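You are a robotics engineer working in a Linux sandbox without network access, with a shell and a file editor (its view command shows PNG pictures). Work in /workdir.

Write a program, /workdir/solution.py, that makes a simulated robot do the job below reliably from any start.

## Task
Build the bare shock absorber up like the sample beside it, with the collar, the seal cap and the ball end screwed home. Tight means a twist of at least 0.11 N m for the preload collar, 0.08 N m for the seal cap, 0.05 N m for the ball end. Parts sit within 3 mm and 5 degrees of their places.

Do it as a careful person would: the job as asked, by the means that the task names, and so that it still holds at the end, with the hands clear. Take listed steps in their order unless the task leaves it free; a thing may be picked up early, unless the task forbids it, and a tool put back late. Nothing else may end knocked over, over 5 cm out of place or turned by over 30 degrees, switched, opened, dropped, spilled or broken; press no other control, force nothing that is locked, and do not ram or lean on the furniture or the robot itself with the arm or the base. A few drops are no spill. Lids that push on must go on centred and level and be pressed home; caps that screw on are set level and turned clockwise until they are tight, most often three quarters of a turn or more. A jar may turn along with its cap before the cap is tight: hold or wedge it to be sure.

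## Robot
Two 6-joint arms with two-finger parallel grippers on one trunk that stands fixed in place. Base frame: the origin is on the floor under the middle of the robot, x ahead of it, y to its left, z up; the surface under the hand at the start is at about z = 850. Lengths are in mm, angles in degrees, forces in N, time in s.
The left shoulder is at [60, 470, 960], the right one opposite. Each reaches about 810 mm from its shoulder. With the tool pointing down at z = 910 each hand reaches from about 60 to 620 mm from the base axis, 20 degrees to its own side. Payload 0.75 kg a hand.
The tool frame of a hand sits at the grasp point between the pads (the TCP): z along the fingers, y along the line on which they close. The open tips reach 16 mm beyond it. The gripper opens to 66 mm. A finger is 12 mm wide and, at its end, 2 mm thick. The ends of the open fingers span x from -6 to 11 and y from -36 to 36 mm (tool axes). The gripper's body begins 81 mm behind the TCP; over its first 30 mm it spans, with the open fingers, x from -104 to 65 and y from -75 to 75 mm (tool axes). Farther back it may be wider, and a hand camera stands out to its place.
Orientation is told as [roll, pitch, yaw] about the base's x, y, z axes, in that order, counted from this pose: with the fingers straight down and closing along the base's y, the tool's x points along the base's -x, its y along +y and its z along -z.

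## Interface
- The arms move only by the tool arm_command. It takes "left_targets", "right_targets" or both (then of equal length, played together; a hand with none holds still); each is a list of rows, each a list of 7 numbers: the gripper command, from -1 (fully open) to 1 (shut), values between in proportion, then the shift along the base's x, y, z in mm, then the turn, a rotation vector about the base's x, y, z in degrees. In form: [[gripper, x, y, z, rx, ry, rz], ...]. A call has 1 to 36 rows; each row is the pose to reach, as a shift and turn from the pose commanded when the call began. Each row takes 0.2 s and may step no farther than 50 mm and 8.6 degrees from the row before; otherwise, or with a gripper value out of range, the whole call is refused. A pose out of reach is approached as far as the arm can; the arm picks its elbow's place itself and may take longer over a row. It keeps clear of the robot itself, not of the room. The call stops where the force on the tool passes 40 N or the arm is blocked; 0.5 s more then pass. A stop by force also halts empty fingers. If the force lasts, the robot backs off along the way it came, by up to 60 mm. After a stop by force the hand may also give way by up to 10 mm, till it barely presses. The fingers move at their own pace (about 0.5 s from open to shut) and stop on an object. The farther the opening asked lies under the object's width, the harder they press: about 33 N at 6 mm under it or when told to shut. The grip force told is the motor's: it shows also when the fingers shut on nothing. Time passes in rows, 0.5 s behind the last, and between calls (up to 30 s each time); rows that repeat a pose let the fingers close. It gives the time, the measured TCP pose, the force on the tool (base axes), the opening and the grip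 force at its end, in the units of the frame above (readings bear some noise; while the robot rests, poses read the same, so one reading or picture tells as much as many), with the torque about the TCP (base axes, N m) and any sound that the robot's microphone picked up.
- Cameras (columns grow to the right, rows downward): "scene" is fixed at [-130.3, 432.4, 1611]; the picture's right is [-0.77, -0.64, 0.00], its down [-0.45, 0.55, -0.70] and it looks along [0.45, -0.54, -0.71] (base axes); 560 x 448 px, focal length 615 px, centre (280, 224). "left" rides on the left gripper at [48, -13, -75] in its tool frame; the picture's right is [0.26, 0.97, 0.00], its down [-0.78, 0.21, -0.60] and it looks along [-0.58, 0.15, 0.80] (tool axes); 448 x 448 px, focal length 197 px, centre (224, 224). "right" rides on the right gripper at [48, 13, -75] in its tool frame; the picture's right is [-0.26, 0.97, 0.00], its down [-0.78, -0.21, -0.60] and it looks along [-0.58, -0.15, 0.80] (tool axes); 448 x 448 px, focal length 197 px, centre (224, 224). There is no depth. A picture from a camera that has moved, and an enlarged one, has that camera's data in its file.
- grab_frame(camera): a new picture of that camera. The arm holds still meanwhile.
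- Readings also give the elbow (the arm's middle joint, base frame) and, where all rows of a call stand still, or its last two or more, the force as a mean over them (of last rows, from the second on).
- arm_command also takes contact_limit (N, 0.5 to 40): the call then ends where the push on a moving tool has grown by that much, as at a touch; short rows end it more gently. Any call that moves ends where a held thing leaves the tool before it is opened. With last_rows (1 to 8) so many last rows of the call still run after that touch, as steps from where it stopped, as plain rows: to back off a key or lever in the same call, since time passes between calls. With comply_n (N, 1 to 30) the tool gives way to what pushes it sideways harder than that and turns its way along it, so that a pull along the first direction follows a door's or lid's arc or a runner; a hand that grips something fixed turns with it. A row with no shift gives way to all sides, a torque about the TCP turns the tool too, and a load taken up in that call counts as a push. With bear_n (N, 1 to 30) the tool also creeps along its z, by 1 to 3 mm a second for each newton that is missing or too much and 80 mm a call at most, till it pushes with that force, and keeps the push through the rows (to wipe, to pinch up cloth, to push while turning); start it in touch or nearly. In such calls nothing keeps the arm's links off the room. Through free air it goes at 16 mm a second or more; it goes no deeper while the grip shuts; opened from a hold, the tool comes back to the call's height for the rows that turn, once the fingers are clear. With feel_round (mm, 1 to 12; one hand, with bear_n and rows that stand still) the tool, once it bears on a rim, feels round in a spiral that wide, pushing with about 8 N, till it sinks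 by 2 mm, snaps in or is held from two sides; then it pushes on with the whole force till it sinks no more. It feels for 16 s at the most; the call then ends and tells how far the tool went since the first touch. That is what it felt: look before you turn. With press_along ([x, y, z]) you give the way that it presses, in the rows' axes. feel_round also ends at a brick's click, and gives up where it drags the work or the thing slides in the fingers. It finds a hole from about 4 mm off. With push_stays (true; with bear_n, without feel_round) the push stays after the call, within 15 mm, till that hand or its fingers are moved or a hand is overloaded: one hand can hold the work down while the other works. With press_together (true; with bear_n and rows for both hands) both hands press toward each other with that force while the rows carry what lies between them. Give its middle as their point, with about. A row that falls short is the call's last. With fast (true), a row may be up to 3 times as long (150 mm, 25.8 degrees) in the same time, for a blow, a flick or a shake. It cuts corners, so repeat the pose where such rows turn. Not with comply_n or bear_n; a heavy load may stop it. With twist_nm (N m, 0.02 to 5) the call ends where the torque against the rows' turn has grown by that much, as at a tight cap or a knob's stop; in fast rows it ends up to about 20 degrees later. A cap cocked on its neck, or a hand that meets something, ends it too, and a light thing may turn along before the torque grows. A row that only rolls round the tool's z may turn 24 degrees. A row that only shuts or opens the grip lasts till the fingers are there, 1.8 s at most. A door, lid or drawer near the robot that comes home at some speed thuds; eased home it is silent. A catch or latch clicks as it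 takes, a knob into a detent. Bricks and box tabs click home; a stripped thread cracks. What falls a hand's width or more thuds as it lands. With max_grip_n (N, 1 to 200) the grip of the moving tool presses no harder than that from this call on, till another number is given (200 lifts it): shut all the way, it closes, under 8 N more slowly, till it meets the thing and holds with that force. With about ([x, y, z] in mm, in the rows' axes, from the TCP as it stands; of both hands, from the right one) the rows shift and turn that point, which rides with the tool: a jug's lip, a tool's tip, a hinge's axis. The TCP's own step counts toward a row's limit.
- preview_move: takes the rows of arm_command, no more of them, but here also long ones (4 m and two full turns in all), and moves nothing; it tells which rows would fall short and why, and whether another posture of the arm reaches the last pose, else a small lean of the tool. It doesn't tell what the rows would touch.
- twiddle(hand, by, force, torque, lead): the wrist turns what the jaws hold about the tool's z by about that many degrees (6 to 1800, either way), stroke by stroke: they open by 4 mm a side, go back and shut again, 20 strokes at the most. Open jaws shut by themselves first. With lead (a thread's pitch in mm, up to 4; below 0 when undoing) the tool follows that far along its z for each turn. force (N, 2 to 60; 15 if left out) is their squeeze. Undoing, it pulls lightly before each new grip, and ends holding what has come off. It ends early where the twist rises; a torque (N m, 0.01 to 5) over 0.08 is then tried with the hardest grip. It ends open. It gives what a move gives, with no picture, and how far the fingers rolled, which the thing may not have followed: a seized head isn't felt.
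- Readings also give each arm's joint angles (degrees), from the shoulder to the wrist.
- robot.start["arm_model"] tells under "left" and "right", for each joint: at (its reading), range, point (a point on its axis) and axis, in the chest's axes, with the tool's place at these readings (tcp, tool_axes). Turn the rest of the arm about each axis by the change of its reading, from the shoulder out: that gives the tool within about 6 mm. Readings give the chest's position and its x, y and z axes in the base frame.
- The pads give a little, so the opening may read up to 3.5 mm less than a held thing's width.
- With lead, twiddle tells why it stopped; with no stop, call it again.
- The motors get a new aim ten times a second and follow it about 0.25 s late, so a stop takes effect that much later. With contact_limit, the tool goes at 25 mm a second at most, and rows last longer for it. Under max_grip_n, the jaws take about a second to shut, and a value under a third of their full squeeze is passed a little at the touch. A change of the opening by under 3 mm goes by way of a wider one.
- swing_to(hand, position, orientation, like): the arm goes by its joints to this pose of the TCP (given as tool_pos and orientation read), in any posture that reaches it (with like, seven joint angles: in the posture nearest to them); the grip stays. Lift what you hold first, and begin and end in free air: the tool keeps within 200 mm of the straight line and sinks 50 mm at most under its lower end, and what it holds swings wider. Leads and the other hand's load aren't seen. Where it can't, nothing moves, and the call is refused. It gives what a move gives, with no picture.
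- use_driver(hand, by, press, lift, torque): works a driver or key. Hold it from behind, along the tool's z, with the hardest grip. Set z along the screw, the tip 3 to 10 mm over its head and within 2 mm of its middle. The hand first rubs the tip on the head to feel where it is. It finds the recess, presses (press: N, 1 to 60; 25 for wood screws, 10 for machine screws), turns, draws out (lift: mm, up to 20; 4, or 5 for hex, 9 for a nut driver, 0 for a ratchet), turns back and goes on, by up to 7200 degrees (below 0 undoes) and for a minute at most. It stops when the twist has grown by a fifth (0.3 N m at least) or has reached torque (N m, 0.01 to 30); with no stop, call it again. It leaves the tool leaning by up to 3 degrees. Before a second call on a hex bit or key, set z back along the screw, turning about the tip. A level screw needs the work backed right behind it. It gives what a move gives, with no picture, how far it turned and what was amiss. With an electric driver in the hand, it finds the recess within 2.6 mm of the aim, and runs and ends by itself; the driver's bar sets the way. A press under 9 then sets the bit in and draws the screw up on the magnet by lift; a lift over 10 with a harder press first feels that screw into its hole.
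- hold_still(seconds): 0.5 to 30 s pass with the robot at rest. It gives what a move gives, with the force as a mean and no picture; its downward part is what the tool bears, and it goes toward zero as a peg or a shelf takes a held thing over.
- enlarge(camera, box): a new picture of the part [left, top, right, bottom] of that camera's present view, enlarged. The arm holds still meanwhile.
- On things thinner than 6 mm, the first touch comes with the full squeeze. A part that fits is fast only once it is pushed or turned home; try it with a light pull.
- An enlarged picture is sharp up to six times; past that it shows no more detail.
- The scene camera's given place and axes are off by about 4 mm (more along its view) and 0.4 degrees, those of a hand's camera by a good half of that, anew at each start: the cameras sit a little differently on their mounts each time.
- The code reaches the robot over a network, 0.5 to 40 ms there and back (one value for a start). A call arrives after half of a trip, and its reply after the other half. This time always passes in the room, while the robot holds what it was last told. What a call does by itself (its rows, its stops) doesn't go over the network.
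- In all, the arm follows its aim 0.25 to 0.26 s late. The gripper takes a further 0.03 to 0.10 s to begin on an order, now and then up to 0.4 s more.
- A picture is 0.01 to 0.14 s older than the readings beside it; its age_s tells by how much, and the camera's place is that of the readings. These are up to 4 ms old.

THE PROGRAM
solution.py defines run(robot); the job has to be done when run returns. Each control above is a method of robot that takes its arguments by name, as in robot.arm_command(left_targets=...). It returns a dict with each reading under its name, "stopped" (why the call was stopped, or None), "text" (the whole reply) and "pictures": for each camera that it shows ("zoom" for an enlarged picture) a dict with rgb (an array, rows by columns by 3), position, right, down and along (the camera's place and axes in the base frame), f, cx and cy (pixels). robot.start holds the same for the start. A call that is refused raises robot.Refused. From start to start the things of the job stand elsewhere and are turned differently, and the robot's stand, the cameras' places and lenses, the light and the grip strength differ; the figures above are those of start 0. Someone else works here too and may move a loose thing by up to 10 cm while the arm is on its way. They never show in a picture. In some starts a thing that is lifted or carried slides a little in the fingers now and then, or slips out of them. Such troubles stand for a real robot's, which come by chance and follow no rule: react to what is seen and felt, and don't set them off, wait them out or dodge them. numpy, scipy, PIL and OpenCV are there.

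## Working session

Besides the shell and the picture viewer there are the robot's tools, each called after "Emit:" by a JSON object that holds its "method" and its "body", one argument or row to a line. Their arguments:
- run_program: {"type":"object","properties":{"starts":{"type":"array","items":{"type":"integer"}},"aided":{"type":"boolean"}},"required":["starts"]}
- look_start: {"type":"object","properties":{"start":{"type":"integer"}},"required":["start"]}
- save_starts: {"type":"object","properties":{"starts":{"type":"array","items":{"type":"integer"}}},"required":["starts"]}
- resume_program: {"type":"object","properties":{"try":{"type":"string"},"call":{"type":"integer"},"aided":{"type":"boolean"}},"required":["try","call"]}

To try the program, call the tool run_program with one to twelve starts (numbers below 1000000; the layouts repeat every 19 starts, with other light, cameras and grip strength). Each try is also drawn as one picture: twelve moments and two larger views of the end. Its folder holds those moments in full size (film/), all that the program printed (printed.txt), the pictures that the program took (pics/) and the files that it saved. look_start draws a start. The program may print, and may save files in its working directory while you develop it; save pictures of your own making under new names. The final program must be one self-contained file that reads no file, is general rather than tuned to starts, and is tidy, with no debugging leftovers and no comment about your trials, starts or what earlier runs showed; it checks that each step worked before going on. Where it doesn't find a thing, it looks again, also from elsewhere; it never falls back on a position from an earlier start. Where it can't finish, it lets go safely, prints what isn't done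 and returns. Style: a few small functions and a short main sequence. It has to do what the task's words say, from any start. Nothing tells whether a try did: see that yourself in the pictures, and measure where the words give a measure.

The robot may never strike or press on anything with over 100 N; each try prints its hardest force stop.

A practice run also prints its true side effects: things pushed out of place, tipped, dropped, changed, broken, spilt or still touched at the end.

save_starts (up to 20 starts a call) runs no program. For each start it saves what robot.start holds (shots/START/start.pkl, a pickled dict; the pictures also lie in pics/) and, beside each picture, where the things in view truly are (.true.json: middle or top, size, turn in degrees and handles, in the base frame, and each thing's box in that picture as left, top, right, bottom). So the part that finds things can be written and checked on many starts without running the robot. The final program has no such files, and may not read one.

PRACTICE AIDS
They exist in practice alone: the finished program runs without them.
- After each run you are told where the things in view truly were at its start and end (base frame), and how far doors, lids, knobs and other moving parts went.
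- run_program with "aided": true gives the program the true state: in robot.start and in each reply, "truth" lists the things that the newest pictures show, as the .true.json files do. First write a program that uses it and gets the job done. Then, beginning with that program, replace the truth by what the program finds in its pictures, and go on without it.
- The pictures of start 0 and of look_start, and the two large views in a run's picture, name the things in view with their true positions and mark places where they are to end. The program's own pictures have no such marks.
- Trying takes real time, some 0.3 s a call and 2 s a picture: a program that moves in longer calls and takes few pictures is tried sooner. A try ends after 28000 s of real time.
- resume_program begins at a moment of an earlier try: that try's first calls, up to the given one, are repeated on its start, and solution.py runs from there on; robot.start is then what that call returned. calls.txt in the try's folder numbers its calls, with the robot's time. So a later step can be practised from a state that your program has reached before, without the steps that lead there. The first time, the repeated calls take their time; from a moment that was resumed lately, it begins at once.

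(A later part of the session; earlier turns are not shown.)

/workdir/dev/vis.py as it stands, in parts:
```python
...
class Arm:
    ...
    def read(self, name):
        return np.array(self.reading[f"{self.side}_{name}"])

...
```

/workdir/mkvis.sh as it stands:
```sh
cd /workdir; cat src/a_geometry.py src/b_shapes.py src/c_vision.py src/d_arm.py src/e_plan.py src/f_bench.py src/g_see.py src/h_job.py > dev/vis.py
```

```bash
cd /workdir; cat src/d_arm.py src/e_plan.py src/f_bench.py
```

```text
# ---------------------------------------------------------------- an arm

JOINTS = [0, 1, 3, 4, 5, 6]
FRICTION = np.array([0.2, 0.55, 0.55, 0.08, 0.1, 0.4])   # how far each joint trails its command
SAG = np.array([0, -0.8, -0.7, 0, 0, 0])                 # how far it has to lead, to bear the arm's weight
CALIBRATION_DOUBT = np.array([1.5, 0.6, 0.8, 3, 1.5, 2, 15, 15, 3, 0.5, 0.5, 0.5, 0.25, 0.25, 0.25])
MODEL_NOISE = np.diag(np.square([0.6, 0.6, 0.6, 0.1, 0.1, 0.1]))
STIFFNESS = 75.0   # of shoulder and elbow, in N mm for each square degree
FULL_WIDTH = 66.0
REACH = 595.0   # from shoulder to wrist, with the elbow still bent


class Arm:
    """One arm with its hand and camera. Poses are true poses: readings corrected by the calibration."""

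    def __init__(self, robot, side):
        self.robot, self.side, self.reading = robot, side, robot.start
        model = robot.start["arm_model"][side]
        chest = pose(robot.start["chest position"], np.transpose(robot.start["chest axes"]))
        self.zero, self.limits = np.array(model["at"])[JOINTS], np.array(model["range"])[JOINTS]
        self.points = apply(chest, model["point"])[JOINTS]
        self.axes = unit(np.array(model["axis"]) @ chest[:3, :3].T)[JOINTS]
        self.first = chest @ pose(model["tcp"], turn(turn_vector(np.transpose(model["tool_axes"]))))
        self.shoulder, self.wrist = self.points[1], apply(inv(self.first), self.points[4])
        self.mount = inv(self.first) @ camera_pose(robot.start["pictures"][side])
        self.calibration = np.zeros(15)   # joint offsets, shift of the base, twist of the camera
        self.fix = np.eye(4)              # what the last sighting showed beyond the calibration
        self.sightings = []
        self.command = self.inverse(pose(self.read("tool_pos") + 6 * UP, DOWNWARD), self.angles())[0]
        self.sag = self.command - self.angles()
        self.opening, self.parked = FULL_WIDTH, False
        self.held = None
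        self.grip, self.spin = np.eye(4), np.eye(4)   # the held part's pose in the tool's frame is their product

    # kinematics

    def forward(self, q):
        """The tool's pose at joint angles q, and its change with them."""
        T, axes, points = np.eye(4), [], []
        for axis, point, R in zip(self.axes, self.points, turn(self.axes * (q - self.zero)[:, None])):
            axes.append(T[:3, :3] @ axis)
            points.append(apply(T, point))
            T = T @ about(point, R)
        T = T @ self.first
        return T, np.c_[np.radians(np.cross(axes, T[:3, 3] - points)), axes].T

    def inverse(self, T, q):
        """Joint angles near q for the uncorrected pose T, and by how much they miss it."""
        for _ in range(40):
            now, J = self.forward(q)
            miss = step_between(now, T)
            if norm(miss) < 0.01:
                break
            step = np.linalg.solve(J.T @ J + 1e-3 * np.eye(6), J.T @ miss)
            q = q + step * min(1, 25 / abs(step).max())
            q[2] = max(q[2], 14)
        return q, norm(miss)

    def uncorrected(self, T):
        return pose(-self.calibration[6:9]) @ inv(self.fix) @ T

    def slack(self, T):
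        """How much farther than to the pose T the arm could stretch."""
        return REACH - norm(apply(self.uncorrected(T), self.wrist) - self.shoulder)

    def angles_for(self, T, near=None, spare=0):
        """The joint readings at which the tool truly has the pose T, or None if it is out of reach."""
        if self.slack(T) < spare - 3:
            return None
        offsets, T = self.calibration[:6], self.uncorrected(T)
        if near is None:
            way, first = T[:2, 3] - self.shoulder[:2], self.first[:2, 3] - self.shoulder[:2]
            swing = np.degrees(np.arctan2(way[1], way[0]) - np.arctan2(first[1], first[0])) * self.axes[0, 2]
            near = np.array([self.zero[0] + swing, 15, 80, 0, 85, 0])
            roll = untwist(inv(self.forward(near)[0]) @ T)[5] * np.sign(self.axes[5] @ self.first[:3, 2])
            near[5] = np.clip(roll, -170, 170)
        q, miss = self.inverse(T, near + offsets)
        q = q - offsets
        inside = (q > self.limits[:, 0] + 3 + spare).all() and (q < self.limits[:, 1] - 3 - spare).all()
        return q if miss < 0.3 and inside else None

    def read(self, name):
        return np.array(self.reading[f"{self.side}_{name}"])

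    def angles(self):
        """The joint angles, made finer by the reading of the tool's place."""
        q = self.read("joint angles")[JOINTS]
        T, J = self.forward(q)
        return q + J[:3].T @ np.linalg.solve(J[:3] @ J[:3].T + np.eye(3), self.read("tool_pos") - T[:3, 3])

    def calibrated(self, q, calibration):
        return pose(calibration[6:9]) @ self.forward(q + calibration[:6])[0]

    def pose_at(self, q):
        return self.fix @ self.calibrated(q, self.calibration)

    def tool(self):
        return self.pose_at(self.angles())

    def lens(self):
        return twist(self.calibration[9:]) @ self.mount

    def tips(self):
        return apply(self.tool(), [0, 0, TIPS])

    def camera(self):
        return self.tool() @ self.lens()

    # motion

    def send(self, commands, turn_limit=8.0, **options):
        """Commands these joint angles in turn, in rows that are short enough."""
        rows, last = [], self.command
        for q in commands:
            step = step_between(self.forward(last)[0], self.forward(q)[0])
            n = int(max(norm(step[:3]) / 46, norm(step[3:]) / turn_limit, abs(q - last).max() / 23)) + 1
            rows, last = rows + [last + (q - last) * (k + 1) / n for k in range(n)], q
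        for piece in np.array_split(rows + rows[-1:], len(rows) // 36 + 1):
            origin, gripper = self.forward(self.command)[0], 1 - 2 * self.opening / FULL_WIDTH
            targets = [[gripper, *step_between(origin, self.forward(q)[0])] for q in piece]
            self.reading = self.robot.arm_command(**{f"{self.side}_targets": targets}, **options)
            self.command = piece[-1]
            if self.reading["stopped"] or abs(self.command - self.angles()).max() > 9:
                self.command, self.sag = self.angles(), SAG
                raise Trouble(self.reading["stopped"] or f"the {self.side} arm was held up")

    def play(self, path, touching=False):
        """Goes through these joint angles, each joint's command leading by its sag and friction."""
        before, commands = self.angles(), []
        lag = np.clip(self.command - self.sag - before, -FRICTION, FRICTION) * [0.5, 0.5, 0.5, 1, 1, 0.5]
        for a, b in zip([before, *path], path):
            lag = np.where(abs(b - a) > 0.02, np.sign(b - a) * FRICTION, lag)
            commands.append(b + self.sag + lag)
        self.send(commands)
        if not touching:
            lag = self.command - self.sag - self.angles()
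            self.sag = self.sag + lag - np.clip(lag, -FRICTION, FRICTION)

    def path_to(self, goal, pace, q0):
        """Joint angles along a straight line from q0 to the pose, pace mm apart."""
        T0, q1 = self.pose_at(q0), self.angles_for(goal)
        if q1 is None:
            raise Trouble(f"the {self.side} arm does not reach {goal[:3, 3].round()}")
        way = goal[:3, 3] - T0[:3, 3]
        turning = max(norm(step_between(T0, goal)[3:]), abs((q1 - q0)[5]) - abs((q1 - q0)[0]))
        n, path = int(max(norm(way) / pace, turning / 6)) + 1, []
        for t in np.arange(1, n + 1) / n:
            t = t - 0.25 * np.sin(2 * np.pi * t) / (2 * np.pi)
            near = q0 + t * (q1 - q0)
            q = self.angles_for(pose(T0[:3, 3] + t * way, self.pose_at(near)[:3, :3]), near, spare=-5)
            path.append(near if q is None else q)
        return path

    def move(self, *goals, pace=35, touching=False):
        """Goes straight from pose to pose."""
        path = [self.angles()]
        for goal in goals:
            path += self.path_to(goal, pace, path[-1]) + [self.angles_for(goal)] * (goal is not goals[-1])
        self.play(path[1:], touching)

    def nudge(self, shift, lever, least):
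        """Shifts the point at lever (tool frame) with the wrist, which is finest, or up and down with the elbow too."""
        q = self.angles()
        T, J = self.forward(q + self.calibration[:6])
        J = (J[:3] + np.radians(np.cross(J[3:].T, T[:3, :3] @ lever)).T)[:len(shift), 5 - len(shift):5]
        change = np.linalg.solve(J, shift)
        q[5 - len(shift):5] += change * (abs(change) * norm(J, axis=0) > least)
        self.play([q])

    def settle(self, goal, within=0.55, height_within=1.2, lever=(0, 0, TIPS), tries=25):
        """Comes to rest with the point at lever where it is in the goal."""
        for k in range(tries):
            miss = apply(goal, lever) - apply(self.tool(), lever)
            if k < 3 and (norm(miss) > 3.5 or norm(step_between(self.tool(), goal)[3:]) > 1.5):
                self.move(goal)
            elif abs(miss[2]) > height_within:
                self.nudge(miss, lever, 0)
            elif norm(miss[:2]) > within:
                self.nudge(miss[:2], lever, 0.6 * within)
            else:
                break

    def come_down(self, goal):
        """Aims from just over the goal, then sinks to it without pushing long on what it may touch there."""
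        self.move(raised(goal, 7), pace=12)
        self.settle(raised(goal, 6), 1.2, 2.5)
        self.settle(goal, 2.0, 1.0, tries=4)

    def roll(self, by, step=23.0):
        """Turns the hand about its own axis, anticlockwise from above."""
        self.send([self.command + [0, 0, 0, 0, 0, np.sign(self.axes[5, 2]) * by]], step)

    def press(self, force):
        """Leans down on what the hand touches, by about this force beyond the joints' friction."""
        q, down = self.angles(), -self.forward(self.angles())[1][2]
        lead = np.sign(down) * FRICTION + force * down / STIFFNESS
        self.send([np.where([0, 1, 1, 0, 0, 0], q + self.sag + lead, self.command)])

    def twist(self):
        """The torque with which the wrist turns the hand clockwise, friction included."""
        return -self.read("wrist_torque") @ self.tool()[:3, 2]

    def set_opening(self, opening, **options):
        self.opening = float(np.clip(opening, 0, FULL_WIDTH))
        rows = [[1 - 2 * self.opening / FULL_WIDTH, 0, 0, 0, 0, 0, 0]] * 2
        self.reading = self.robot.arm_command(**{f"{self.side}_targets": rows}, **options)
        return float(self.read("width"))

    # sight

    def look(self, points, margin=6, past_load=False):
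        """A picture enlarged to show these points. It knows what the hand, and its load, hide in it."""
        lens, width, load, grip = self.lens(), self.read("width"), past_load and self.held, self.grip

        def hides(X):
            rays = apply(lens, unit(X)[:, None] * np.arange(30, 170, 1.0)[:, None])
            hidden = in_fingers(rays, width)
            if load:
                hidden |= in_column(apply(inv(grip), rays), [(load.radius + 1.5, z) for z in (-1, load.height + 1)])
            return hidden.any(1)
        return dict(enlarged(self.robot, self.side, apply(inv(self.camera()), points), margin), hides=hides)

    def find_fingers(self):
        """Finds from the fingertips how the camera really sits on the hand."""
        edges = finger_edges(self.read("width"))
        pic = enlarged(self.robot, self.side, apply(inv(self.mount), edges[:, :3]), 12)
        share, T, _ = locate(pic, lambda eye: edges, [inv(self.mount)], (2.5, 2.5, 2.5, 0.05, 0.05, 0.05))
        if share < 0.6:
            raise Trouble(f"the {self.side} camera does not show the fingertips")
        self.mount = inv(T)

    def calibrate(self, anchor, seen, information):
        """Takes in that the pose anchor was seen at seen in the camera's frame."""
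        noise = inv(information + 1e-3 * np.eye(6))
        self.sightings.append((self.angles(), seen, np.linalg.cholesky(inv(noise + MODEL_NOISE)).T))

        def miss(x, q, seen):
            return untwist(inv(anchor) @ self.calibrated(q, x) @ twist(x[9:]) @ self.mount @ seen)

        def misses(x):
            return np.r_[np.ravel([weight @ miss(x, q, seen) for q, seen, weight in self.sightings]), x / CALIBRATION_DOUBT]
        self.calibration = least_squares(misses, self.calibration, loss="soft_l1", f_scale=2, max_nfev=8).x
        rest = MODEL_NOISE @ inv(MODEL_NOISE + noise) @ miss(self.calibration, self.angles(), seen)
        self.fix = anchor @ inv(twist(rest)) @ inv(anchor)


# ---------------------------------------------------------------- planning grasps

TABLE = 850.0
CARRY_HEIGHT = 172.0   # over the table: clear of the sample
HAND_BOXES = np.array([[-35, 0, -112, 35, 76, -77], [30, 0, -105, 68, 28, -60], [-115, 0, -160, -30, 28, -90],
                       [-35, 0, -220, 35, 35, -110]], float)
FINGER_BOXES = np.array([[-6, 0, 8, 12, 8, TIPS], [-11, 0, -7, 17, 15, 8], [-17, 0, -27, 23, 25, -7],
                         [-26, 0, -77, 26, 30, -27]], float)


def hand_boxes(opening):
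    """One half of the hand, as low and high corners in the tool's frame."""
    return np.vstack([HAND_BOXES, FINGER_BOXES + np.array([0, 1, 0] * 2) * opening / 2])


def corners(boxes):
    return np.array([[b[i], s * b[4], b[k]] for b in boxes for i in (0, 3) for s in (-1, 1) for k in (2, 5)])


def clearance(T, opening, balls):
    """How far the hand stays from obstacles that are given as rows of [centre, radius]."""
    X, boxes = apply(inv(T), balls[:, :3])[:, None], hand_boxes(opening)
    X[..., 1] = abs(X[..., 1])
    outside = np.maximum(boxes[:, :3] - X, X - boxes[:, 3:])
    return (norm(np.maximum(outside, 0), axis=2) + np.minimum(outside.max(2), 0) - balls[:, 3:]).min()


def column_balls(P, profile):
    r, z = np.transpose(profile)
    heights = np.linspace(min(r[0], z[-1]) / 2, z[-1] - min(r[-1], z[-1]) / 2, int(z[-1] / 6) + 1)
    return np.c_[apply(P, heights[:, None] * UP), np.interp(heights, z, r)]


def stand_balls(S):
    rim = [line([s * 27, -45, 2], [s * 27, 140, 2], 24) for s in (-1, 1)]
    rim += [line([-30, y, 2], [30, y, 2], 8) for y in (-42, 137)]
    rim += [line([s * 15, y - 22, 19], [s * 15, y + 22, 19], 6) for s in (-1, 1) for y in (0, SAMPLE_Y)]
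    X = apply(S, np.vstack(rim)[:, :3])
    return np.vstack([np.c_[X, np.full(len(X), 3.0)], column_balls(S @ pose([0, SAMPLE_Y, 0]), SAMPLE)])


def lowest_tip(T, width=0):
    return apply(T, [[x, s * width / 2, TIPS] for x in (-1.6, 8.2) for s in (-1, 1)])[:, 2].min()


def grip_for(part, lean, off_axis=2.5):
    """The part's pose in the tool's frame when the hand leans by so much about the closing line."""
    R = turn([0, -lean, 0]) @ DOWNWARD
    T = pose(part.hold * UP - R @ [off_axis, 0, TIPS - 3], R)
    return inv(raised(T, max(0, min(part.hold - 3, 3.2) - lowest_tip(T))))


def overhang(arm):
    """How much higher the held part has to be let go, for the fingertips to stay over what it will rest on."""
    return max(0, 1 - lowest_tip(inv(arm.grip), arm.read("width")))


def holding(P, yaw, grip):
    """The tool's pose when a part that is held with this grip is at P, turned about its axis by yaw."""
    return P @ pose(R=turn(yaw * UP)) @ inv(grip)


def within_reach(arm, T, pivot=(0, 0, TIPS)):
    """T, leaning outwards about the pivot (tool frame) as little as the arm needs."""
    point = apply(T, pivot)
    axis = unit(np.cross(point - arm.shoulder, UP))
    for lean in range(0, 50, 2):
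        leaning = about(point, turn(lean * axis)) @ T
        if arm.slack(leaning) > 0:
            break
    return leaning


def aloft(arm, T):
    """T raised until the fingers and what they hold are over everything."""
    lowest = min(apply(T, [0, 0, TIPS])[2], (T @ arm.grip)[2, 3] if arm.held else np.inf)
    return within_reach(arm, raised(T, max(0, TABLE + CARRY_HEIGHT - lowest)))


def bearing(arm, point):
    return np.degrees(np.arctan2(*(point - arm.shoulder)[1::-1]))


def lookout(arm, target, height, swing=0):
    """A pose in which the fingers point at the target from this far."""
    T = pose(target + (height + TIPS) * UP, turn((bearing(arm, target) / 2 + swing) * UP) @ DOWNWARD)
    return within_reach(arm, T, (0, 0, height + TIPS))


def strain(arm, T, opening, room, least=4.0):
    """How awkward the pose is in the room, which is (obstacles, far end of the free bench)."""
    balls, far = room
    twisted = np.degrees(np.arccos(unit(T[:2, 0]) @ unit(arm.shoulder[:2] - apply(T, arm.wrist)[:2])))
    if arm.slack(T) < 2 or twisted > 162:
        return np.inf
    X = apply(T, corners(hand_boxes(opening)))
    gap = min(clearance(T, opening, balls), X[:8 * len(HAND_BOXES), 2].min() - TABLE)
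    if gap < least:
        return np.inf
    return max(0, 20 - gap) ** 2 / 40 + max(0, X[:, 0].max() - far) ** 2 / 150 + (twisted / 120) ** 2


def best_yaw(arm, places, grip, opening, room):
    """The cost and yaw of the easiest way to hold a part at each of these places."""
    options = [(sum(strain(arm, holding(P, yaw, grip), opening, room) for P in places) / len(places), yaw)
               for yaw in range(-180, 180, 10)]
    for cost, yaw in sorted(options):
        if cost < np.inf and all(arm.angles_for(holding(P, yaw, grip), spare=3) is not None for P in places):
            return cost, yaw
    return np.inf, 0


# ---------------------------------------------------------------- the bench

TILES = [(10, y, 0) for y in (-60, 150, -260, 330)] + [   # places to look at from the stand, and the hand's swing
    (x, y, swing) for x, swing in ((-70, 40), (100, -40)) for y in (40, -140, 220, -320, 400)]


class Bench:
    """What is known of the bench: where the stand and the loose parts are, and what is mounted."""

    def __init__(self, robot):
        self.robot = robot
        self.arms = [Arm(robot, "left"), Arm(robot, "right")]
        self.stand, self.model, self.loose = None, Stand(), {}
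        self.tiles = cycle(TILES)
        self.far = 0.0   # the bench is known to be free up to this x

    def nearest_arm(self, point):
        return min(self.arms, key=lambda arm: norm(arm.shoulder - point) + 60 * (not arm.sightings))

    def room(self, part, mounting=False):
        """The obstacles to the hand while it takes this part from the table, or mounts it."""
        balls = [stand_balls(self.stand)] + [column_balls(P, p.profile) for p, P in self.loose.items() if p is not part]
        if mounting:   # the shaft goes between the fingers, up to the palm
            balls.append(column_balls(self.stand, BARE)[-8:] - [0, 0, 0, 9])
        else:
            balls.append(column_balls(self.stand, BARE))
            balls += [column_balls(raised(self.stand, p.seat), p.profile) for p in self.model.mounted]
        return np.vstack(balls), self.far

    def travel(self, arm, T):
        """Brings the hand over T by way of the carrying height, with the other arm out of the way."""
        for other in self.arms:
            if other is not arm and not other.parked:
                self.park(other)
        arm.parked = False
        arm.move(aloft(arm, arm.tool()), aloft(arm, T))

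    def park(self, arm):
        arm.move(aloft(arm, arm.tool()), pose(arm.shoulder + [220, 0, 200], DOWNWARD))
        arm.parked = True
```

```bash
cd /workdir; cat src/g_see.py src/h_job.py
```

```text
# ---------------------------------------------------------------- finding the stand and the parts

STAND_BOX = [[-32, -47, 0], [32, -47, 0], [-32, 142, 0], [32, 142, 0], [0, 0, 140], [0, SAMPLE_Y, 150]]


def grid(centre, half_x, half_y, step):
    return centre + np.mgrid[-half_x:half_x:step, -half_y:half_y:step, 0:1].reshape(3, -1).T


def spun(angles):
    return [pose(R=turn(angle * UP)) for angle in angles]


def level(T, z):
    return pose([T[0, 3], T[1, 3], z], uprighting(T[:3, 2]) @ T[:3, :3])


def cameras_on_table(bench):
    """Names one camera after the other that may show the stand, and takes it there."""
    for arm in bench.arms:
        bench.park(arm)
    yield "scene"
    for share in (0.2, 0.6):
        for arm in bench.arms:
            bench.travel(arm, lookout(arm, np.array([340, share * arm.shoulder[1], TABLE]), 280))
            yield arm.side


def find_stand(bench):
    places = grid(np.array([400, 0, TABLE]), 250, 500, 2.5)
    for name in cameras_on_table(bench):
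        pic = bench.robot.grab_frame(camera=name)["pictures"][name]
        camera = camera_pose(pic)
        for _, S in likely_poses(pic, camera, bench.model, spun(range(0, 360, 5)), places, 3.0)[:4]:
            close_up = enlarged(bench.robot, name, apply(inv(camera) @ S, STAND_BOX), 12)
            share, T, _ = locate(close_up, bench.model.shape, [inv(camera) @ S], (5, 5, 2, 0.7, 0.7, 3))
            if share > 0.5:
                bench.stand = level(camera @ T, TABLE)
                return
    raise Trouble("no camera shows the stand")


def sight_stand(bench, arm):
    """Looks at the stand, and corrects the arm's calibration by it."""
    top, pic = pose(SHAFT_TOP * UP), arm.look(apply(bench.stand, STAND_BOX), 12, past_load=True)
    guess = inv(arm.camera()) @ bench.stand @ top
    for doubt in (4, 10, 18, 28)[0 if arm.sightings else 2:]:
        share, T, information = locate(pic, placed(bench.model.shape, inv(top)), [guess], [doubt] * 3 + [doubt / 5] * 3)
        if share > 0.5:
            return arm.calibrate(bench.stand @ top, T, information)
    raise Trouble(f"the {arm.side} camera does not show the stand")


def prepare(bench, arm):
    """Calibrates an arm before its first use."""
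    for y, height, swing in ((50, 250, 0), (0, CARRY_HEIGHT, -50), (60, CARRY_HEIGHT, 60))[len(arm.sightings):]:
        bench.travel(arm, lookout(arm, apply(bench.stand, [-15, y, 0]), height, swing))
        if not arm.sightings:
            arm.find_fingers()
        sight_stand(bench, arm)


def see_part(arm, part, P, doubt, shape=None, spins=(0,), sure=0.5, colour=0.0):
    """The share of its edges, and the pose near P, in which a close look shows the part; else 0 and None."""
    outline = np.vstack([circle(part.radius + 2 * doubt[0], z, 8) for z in (-doubt[2], part.height + doubt[2])])
    pic, camera, shape = arm.look(apply(P, outline[:, :3])), arm.camera(), shape or part.shape
    share, T, _ = locate(pic, shape, [inv(camera) @ P @ spin for spin in spun(spins)], doubt)
    if likeness(pic, shape, T) > sure and colour_share(pic, part, T) >= colour:
        return share, camera @ T
    return 0, None


def recognise(arm, part, P):
    """The pose near P in which the part, and nothing else, is seen from afar; or None."""
    doubt = (2, 2, 0.4, 0.2, 0.2, part.spin_doubt)
    return see_part(arm, part, P, doubt, spins=part.spins[::2], sure=part.sure, colour=0.44)[1]


def see_below(arm, part, P):
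    """Measures, from close by, where the part stands under the hand."""
    share, P = see_part(arm, part, P, (3, 3, 1.5, 0.2, 0.2, part.spin_doubt), spins=part.spins[::2])
    if not share:
        raise Trouble(f"the {part.name} does not show under the hand")
    return level(P, P[2, 3])


def see_held(arm):
    """Measures how the part sits between the fingers."""
    part, P = arm.held, arm.tool() @ arm.grip
    shape = placed(part.shape, arm.spin)
    fits = [see_part(arm, part, P, (1.5, 0.7, 1.5, 2, 2, part.spin_doubt / 4), shape),
            see_part(arm, part, P, (5, 1.5, 7, 15, 22, part.spin_doubt), shape, part.spins)]
    share, P = fits[int(fits[1][0] > fits[0][0] + 0.1)]
    if not share:
        raise Trouble(f"the {part.name} does not show between the fingers")
    grip = inv(arm.tool()) @ P
    slide = inv(arm.grip) @ grip
    spin = pose(R=turn(untwist(slide)[5] * UP))
    arm.grip, arm.spin = grip @ inv(spin), spin @ arm.spin
    if tilt_of(slide) > 6:
        raise Trouble(f"the {part.name} has tilted between the fingers")


def scan(bench, arm, centre, parts):
    """Looks for these parts on the table round the centre. Notes, and gives, those that it finds."""
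    pic, places = arm.look(centre + circle(120, 0, 8)[:, :3]), grid(centre, 170, 170, 1.0)
    x, y, _ = apply(inv(bench.stand), places).T
    places, found = places[(abs(x) > 32) | (abs(y - SAMPLE_Y / 2) > 95)], []
    for part in parts:
        for cost, P in likely_poses(pic, arm.camera(), part, spun(part.spins), places, 2.5)[:2]:
            if cost < 0.6 and (P := recognise(arm, part, P)) is not None:
                bench.loose[part], bench.far = level(P, TABLE), max(bench.far, P[0, 3] + 25)
                found.append(part)
                break
    return found


def search(bench, parts):
    """Looks over the table, from one place after the other, until these parts are found."""
    for _ in TILES:
        missing = [part for part in parts if part not in bench.loose]
        if not missing:
            return
        x, y, swing = next(bench.tiles)
        centre = apply(bench.stand, [x, y, 0])
        arm = bench.nearest_arm(centre)
        prepare(bench, arm)
        bench.travel(arm, lookout(arm, centre, 255, swing))
        scan(bench, arm, centre, missing)


def gap_to_seat(bench, part):
    """How far over its seat the part sits on the shock, or None if it is not on it."""
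    arm = bench.nearest_arm(bench.stand[:3, 3])
    prepare(bench, arm)
    bench.travel(arm, lookout(arm, apply(bench.stand, [-60, 0, 0]), CARRY_HEIGHT))
    arm.set_opening(FULL_WIDTH)
    sight_stand(bench, arm)
    P = raised(bench.stand, part.seat + (1.5 if part.tight else 0))

    def shape(eye):
        return unhidden(part.shape(eye), eye, lambda X: bench.model.solid(X + (P[2, 3] - TABLE) * UP))
    share, seen = see_part(arm, part, P, (0.2, 0.2, 2, 0.5, 0.5, part.spin_doubt), shape, part.spins)
    return seen[2, 3] - TABLE - part.seat if share else None


# ---------------------------------------------------------------- taking parts and putting them on

LEANS = (0, 8, -8, 16, -16, 24, -24, 32, -32)
THREAD = 3.0         # how far a screwed part goes down its thread
SQUEEZE = 21.0       # with which the pads slip at some twice the twist that is needed
STROKE_OPENING = 40.0
WRIST_FRICTION, TWIST_NOISE = 0.09, 0.03   # in the reading of the twist, in N m
LOWEST_GRIP = 37.4   # with a part lower than this, the palm of the upright hand would meet the shaft


def gate_for(part):
    """The height at which the part has to be well aimed on its way down."""
    return {COLLAR: BODY_TOP + 2.5, SPACER: BODY_TOP + 2.5, SPRING: BUMP.seat + 2.5}.get(part, SHAFT_TOP + 2.5)


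def landing(part):
    """The height at which the part comes to rest on the shock before it is screwed."""
    return part.seat + (THREAD if part.tight else 0)


def mounting_yaw(bench, arm, part, grip):
    places = [raised(bench.stand, z) for z in (gate_for(part) + 2, max(part.seat, LOWEST_GRIP))]
    return best_yaw(arm, places, grip, 2 * part.radius + 9, bench.room(part, mounting=True))


def choose_grasp(bench, part):
    """The arm, yaw and grip to take the part with, and whether to mount it from that grasp."""
    options, room, P = [], bench.room(part), pose(bench.loose[part][:3, 3])
    for arm in bench.arms:
        for lean in LEANS:
            grip = grip_for(part, lean)
            cost, yaw = best_yaw(arm, [P], grip, 2 * part.radius + 16, room)
            if cost < np.inf:
                cost += (lean / 8) ** 2 + 3 * (not arm.sightings)
                options += [(cost + mounting_yaw(bench, arm, part, grip)[0], arm, yaw, grip, True),
                            (cost + 14, arm, yaw, grip, False)]
    if not options:
        raise Trouble(f"no hand gets at the {part.name}")
    return min(options, key=lambda option: option[0])[1:]


def approach(bench, part):
    """Brings a hand over the part, and follows if the part has been moved. Gives the grasp."""
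    for swing, back in ((0, 25), (50, 60), (-50, 0), (0, 70), (30, 25)):
        before = {p: P[:3, 3] for p, P in bench.loose.items()}
        arm, yaw, grip, direct = choose_grasp(bench, part)
        prepare(bench, arm)
        bench.travel(arm, lookout(arm, before[part] - [back, 0, 0], 200, swing))
        arm.set_opening(FULL_WIDTH)
        found = scan(bench, arm, before[part], list(before))
        if part in found and all(norm(bench.loose[p][:3, 3] - before[p]) < 12 for p in found):
            return arm, yaw, grip, direct
    del bench.loose[part]
    raise Trouble(f"the {part.name} is no longer where it was")


def take(bench, part):
    arm, yaw, grip, direct = approach(bench, part)
    P, arm.opening = bench.loose[part], 2 * part.radius + 16
    T = holding(pose(P[:3, 3]), yaw, grip)
    bench.travel(arm, T)
    arm.move(within_reach(arm, raised(T, part.height - part.hold + 25)))
    P = see_below(arm, part, P)
    arm.come_down(holding(pose(P[:3, 3]), yaw, grip))
    arm.set_opening(0, max_grip_n=7)   # a gentle touch first, which does not tip the part
    if not part.fits(arm.set_opening(0, max_grip_n=200)):
        arm.set_opening(2 * part.radius + 16)
        raise Trouble(f"the fingers missed the {part.name}")
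    aligned = pose(P[:3, 3], turn(yaw * UP))
    arm.held, arm.grip, arm.spin = part, inv(arm.tool()) @ aligned, inv(aligned) @ P
    arm.grip[1, 3] = 0
    del bench.loose[part]
    if not direct:
        put_down(bench, arm, part)


def put_down(bench, arm, part):
    """Sets the held part on a free spot near the stand, from where it is easily taken."""
    options, room = [], bench.room(part)
    builder = min(bench.arms, key=lambda a: norm(a.shoulder - bench.stand[:3, 3]))
    for place in apply(bench.stand, grid(np.array([0, 70, 0]), 90, 240, 45)):
        if (norm(room[0][:, :2] - place[:2], axis=1) - room[0][:, 3]).min() > part.radius + 30:
            cost, yaw = best_yaw(arm, [pose(place)], arm.grip, 2 * part.radius + 12, room)
            again = best_yaw(builder, [pose(place)], grip_for(part, 0), 2 * part.radius + 16, room)[0]
            options.append((cost + 2 * min(again, 20) + norm(place - arm.tool()[:3, 3]) / 100, yaw, place))
    _, yaw, place = min(options, key=lambda option: option[0])
    T = holding(pose(place), yaw, arm.grip)
    bench.travel(arm, T)
    arm.come_down(raised(T, overhang(arm)))
    arm.set_opening(2 * part.radius + 12)
    arm.held, bench.loose[part] = None, pose(place, turn(yaw * UP)) @ arm.spin


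def lower(arm, at, z, within):
    """Lowers the held part to the height z, rocking it if it catches."""
    for push, rock in ((2, 0), (4, 1.5), (6, 2.5)):
        ring = circle(rock, 0, 6)[:, :3] if rock else []
        arm.move(*[pose(shift) @ at(z - push) for shift in ring], at(z - push), pace=2.5, touching=True)
        if (arm.tool() @ arm.grip)[2, 3] - TABLE < z + within:
            return
    raise Trouble(f"the {arm.held.name} does not go down")


def put_on(bench, arm, part):
    """Lowers the held part over the shaft and lets go of it in its place."""
    cost, yaw = mounting_yaw(bench, arm, part, arm.grip)
    if cost == np.inf or abs(arm.grip[1, 2]) > 0.12:   # or it leans so that the shaft would meet a finger
        return put_down(bench, arm, part)

    def at(z):
        return within_reach(arm, holding(raised(bench.stand, z), yaw, arm.grip), arm.grip[:3, 3])
    gate = gate_for(part)
    bench.travel(arm, at(SHAFT_TOP))
    sight_stand(bench, arm)
    see_held(arm)
    arm.move(*[at(z) for z in sorted({SHAFT_TOP + 7.5, gate + 5}, reverse=True)], pace=12)
    see_held(arm)
    arm.settle(at(gate + 1), 0.55, 2, lever=arm.grip[:3, 3])
    low = max(landing(part) + 0.5 + overhang(arm), LOWEST_GRIP + 12)
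    for z in np.linspace(gate, low, int((gate - low) / 13) + 2)[1:]:
        lower(arm, at, z, 2.7 if z < part.seat + 5 else 5)
    arm.set_opening(2 * part.radius + 9)
    arm.held = None


def feel_for_load(arm):
    """Notices when the fingers have lost their part."""
    if arm.held and arm.set_opening(0) < 2:
        arm.held = None


def mount(bench, part):
    """Does whatever comes next for this part, until it is seen on the shock."""
    failures = 0
    for _ in range(24):
        holder = next((arm for arm in bench.arms if arm.held), None)
        try:
            if holder and failures % 4 == 3:
                failures += 1
                put_down(bench, holder, part)
            elif holder:
                put_on(bench, holder, part)
            elif part in bench.loose:
                take(bench, part)
            elif (gap := gap_to_seat(bench, part)) is None:
                search(bench, [part])
                if part not in bench.loose:
                    break
            elif gap < 2.5 or part.tight:
                return
            else:
                print(f"The {part.name} has caught {gap:.0f} mm over its seat; twisting it down.")
                Strokes(bench, part).stroke(SQUEEZE, 22, 44, 0.05)
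        except (Trouble, bench.robot.Refused) as trouble:
            print(f"Trying again: {trouble}.")
            failures += 1
            for arm in bench.arms:
                feel_for_load(arm)
    raise Trouble(f"the {part.name} could not be put on")


# ---------------------------------------------------------------- screwing

def stroke_plan(bench, part):
    """The arm that turns the part with the least lean, that lean, its grip, and the yaws from and to which it can."""
    P, room = raised(bench.stand, landing(part)), bench.room(part, mounting=True)
    for lean in range(0, 30, 3):
        for arm in sorted(bench.arms, key=lambda arm: arm.parked):
            grip, runs = grip_for(part, lean, min(lean / 6, 3)), [[]]
            for yaw in bearing(arm, P[:3, 3]) + np.arange(155, -160, -5):
                if strain(arm, holding(P, yaw, grip), STROKE_OPENING, room, 2.0) < np.inf:
                    runs[-1].append(yaw)
                else:
                    runs.append([])
            longest = max(runs, key=len)
            if len(longest) > 16:
                return arm, lean, grip, longest[0], longest[-1]
    raise Trouble(f"no hand can turn the {part.name}")


class Strokes:
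    """The strokes with which a hand turns a part on the shock. To begin with, the hand comes over the part."""

    def __init__(self, bench, part):
        arm, self.lean, self.grip, self.first, self.last = stroke_plan(bench, part)
        self.bench, self.part, self.arm, self.yaw, self.turned, self.twists = bench, part, arm, self.first, 0, []
        over = raised(self.at(self.first), part.height - part.hold + 7)
        prepare(bench, arm)
        arm.opening = STROKE_OPENING
        bench.travel(arm, over)
        sight_stand(bench, arm)
        arm.move(within_reach(arm, raised(over, 2)), pace=15)
        arm.settle(within_reach(arm, over), 1.5, 2)

    def at(self, yaw):
        z = max(self.part.seat, landing(self.part) - self.turned / 360, LOWEST_GRIP)
        return holding(raised(self.bench.stand, z), yaw, self.grip)

    def turn_hand(self, yaw):
        if self.lean == 0:
            self.arm.roll(yaw - self.yaw)
        else:
            yaws = np.linspace(self.yaw, yaw, int(abs(yaw - self.yaw) / 7) + 2)[1:]
            self.arm.play([self.arm.angles_for(self.at(yaw)) for yaw in yaws], touching=True)
        self.yaw = yaw

    def take_hold(self, force):
        """Shuts the fingers on the part, turned back for a new stroke. Gives their width."""
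        arm, goal = self.arm, self.at(self.first)
        if self.yaw != self.first:
            self.turn_hand(self.first)
        for _ in range(4):
            arm.settle(goal, 1.0, 1.4)
            width = arm.set_opening(0, max_grip_n=force)
            if self.part.fits(width) and abs(step_between(goal, arm.tool())[2]) < 3.5:
                return width
            arm.set_opening(STROKE_OPENING)
        raise Trouble(f"the fingers do not get hold of the {self.part.name}")

    def stroke(self, force, step, span, limit):
        """Grips, turns by up to span until the twist passes the limit, and lets go. Gives the greatest twist,
        and whether the fingers rolled round the part instead of turning it."""
        arm, end, width = self.arm, max(self.last, self.first - span), self.take_hold(force)
        if self.lean == 0:
            arm.press(1.5)
        places, most, rolled = [arm.tips()], 0, False
        while self.yaw > end + 5 and most < limit and not rolled:
            by = min(step, self.yaw - end)
            self.turn_hand(self.yaw - by)
            self.turned += by
            self.twists.append(arm.twist())
            most = max(most, self.twists[-1] - np.median(self.twists + [WRIST_FRICTION] * 5))
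            drift = arm.tips() - places[-(24 // step):][0]
            rolled = norm(drift[:2]) > 1.8 or arm.read("width") < width - 1.2
            places.append(arm.tips())
        arm.set_opening(STROKE_OPENING)
        return most, rolled


def tighten(strokes):
    """Turns until the part has resisted fresh grips. Gives the greatest twist that it took."""
    tight = strokes.part.tight
    felt, sure = tight + TWIST_NOISE, 1.3 * tight + TWIST_NOISE
    while strokes.turned < 2400:
        twist, rolled = strokes.stroke(SQUEEZE, 22, 360, felt)
        squeeze, proof, most = SQUEEZE, 0, 0
        while twist > felt or rolled:
            twist, rolled = strokes.stroke(squeeze, 6, 36, 2 * tight + TWIST_NOISE)
            proof, most = proof + (3 if twist > sure else 1), max(most, twist)
            if proof >= 6 and most > felt:
                return most
            if proof > 12:
                break
            squeeze = squeeze if twist > sure else 200
    raise Trouble(f"the {strokes.part.name} does not get tight")


def screw(bench, part):
    """Screws the part home: until it is felt to be tight and seen to be down."""
    for _ in range(4):
        try:
            twist, gap = tighten(Strokes(bench, part)), gap_to_seat(bench, part)
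            if gap is None or gap > 2:
                raise Trouble(f"the {part.name} is not down on its seat")
            return print(f"The {part.name} is screwed home with {twist:.2f} N m.")
        except (Trouble, bench.robot.Refused) as trouble:
            print(f"Trying again: {trouble}.")
            for arm in bench.arms:
                arm.set_opening(STROKE_OPENING)
            mount(bench, part)
    raise Trouble(f"the {part.name} could not be screwed home")


# ---------------------------------------------------------------- the job

def clear_hands(bench):
    """Sets down what a hand still holds, and takes both hands away."""
    for arm in bench.arms:
        try:
            if arm.held:
                put_down(bench, arm, arm.held)
            bench.park(arm)
        except (Trouble, bench.robot.Refused) as trouble:
            print(f"The {arm.side} hand could not be taken away: {trouble}.")


def run(robot):
    bench = Bench(robot)
    try:
        find_stand(bench)
        search(bench, PARTS)
        for part in PARTS:
            mount(bench, part)
            if part.tight:
                screw(bench, part)
            bench.model.mounted.append(part)
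        print("The shock absorber is built.")
    except (Trouble, robot.Refused) as trouble:
        print(f"Stopped: {trouble}. Not done: {', '.join(part.name for part in PARTS[len(bench.model.mounted):])}.")
    clear_hands(bench)
```

```bash
cd /workdir; bash mkvis.sh; cp dev/vis.py solution.py; cp solution.py solution_032.py; python -c "import ast,sys; ast.parse(open('solution.py').read())"; python -m pyflakes solution.py 2>/dev/null; wc -l solution.py; diff solution.py solution_027.py | head -70; ls runs | tail -5
```

```text
1278 solution.py
201,204d200
<     def fits(self, width):
<         """Whether fingers that have stopped at this width can have it between them."""
<         return -5 < width - 2 * self.radius < 2
< 
557c553
<                 raise Trouble(self.reading["stopped"] or f"the {self.side} arm was held up")
---
>                 raise Trouble(f"the {self.side} arm was held up")
1043,1044c1039,1040
<     arm.set_opening(0, max_grip_n=7)   # a gentle touch first, which does not tip the part
<     if not part.fits(arm.set_opening(0, max_grip_n=200)):
---
>     width = arm.set_opening(0, max_grip_n=200)
>     if not 2 * part.radius - 5 < width < 2 * part.radius + 2:
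1185,1197d1180
<     def take_hold(self, force):
<         """Shuts the fingers on the part, turned back for a new stroke. Gives their width."""
<         arm, goal = self.arm, self.at(self.first)
<         if self.yaw != self.first:
<             self.turn_hand(self.first)
<         for _ in range(4):
<             arm.settle(goal, 1.0, 1.4)
<             width = arm.set_opening(0, max_grip_n=force)
<             if self.part.fits(width) and abs(step_between(goal, arm.tool())[2]) < 3.5:
<                 return width
<             arm.set_opening(STROKE_OPENING)
<         raise Trouble(f"the fingers do not get hold of the {self.part.name}")
< 
1201c1184,1188
<         arm, end, width = self.arm, max(self.last, self.first - span), self.take_hold(force)
---
>         arm, end = self.arm, max(self.last, self.first - span)
>         if self.yaw != self.first:
>             self.turn_hand(self.first)
>         arm.settle(self.at(self.first), 1.0, 1.4)
>         width = arm.set_opening(0, max_grip_n=force)
030_start2012
031_start1011
031_start2001
031_start2006
031_start2012
```

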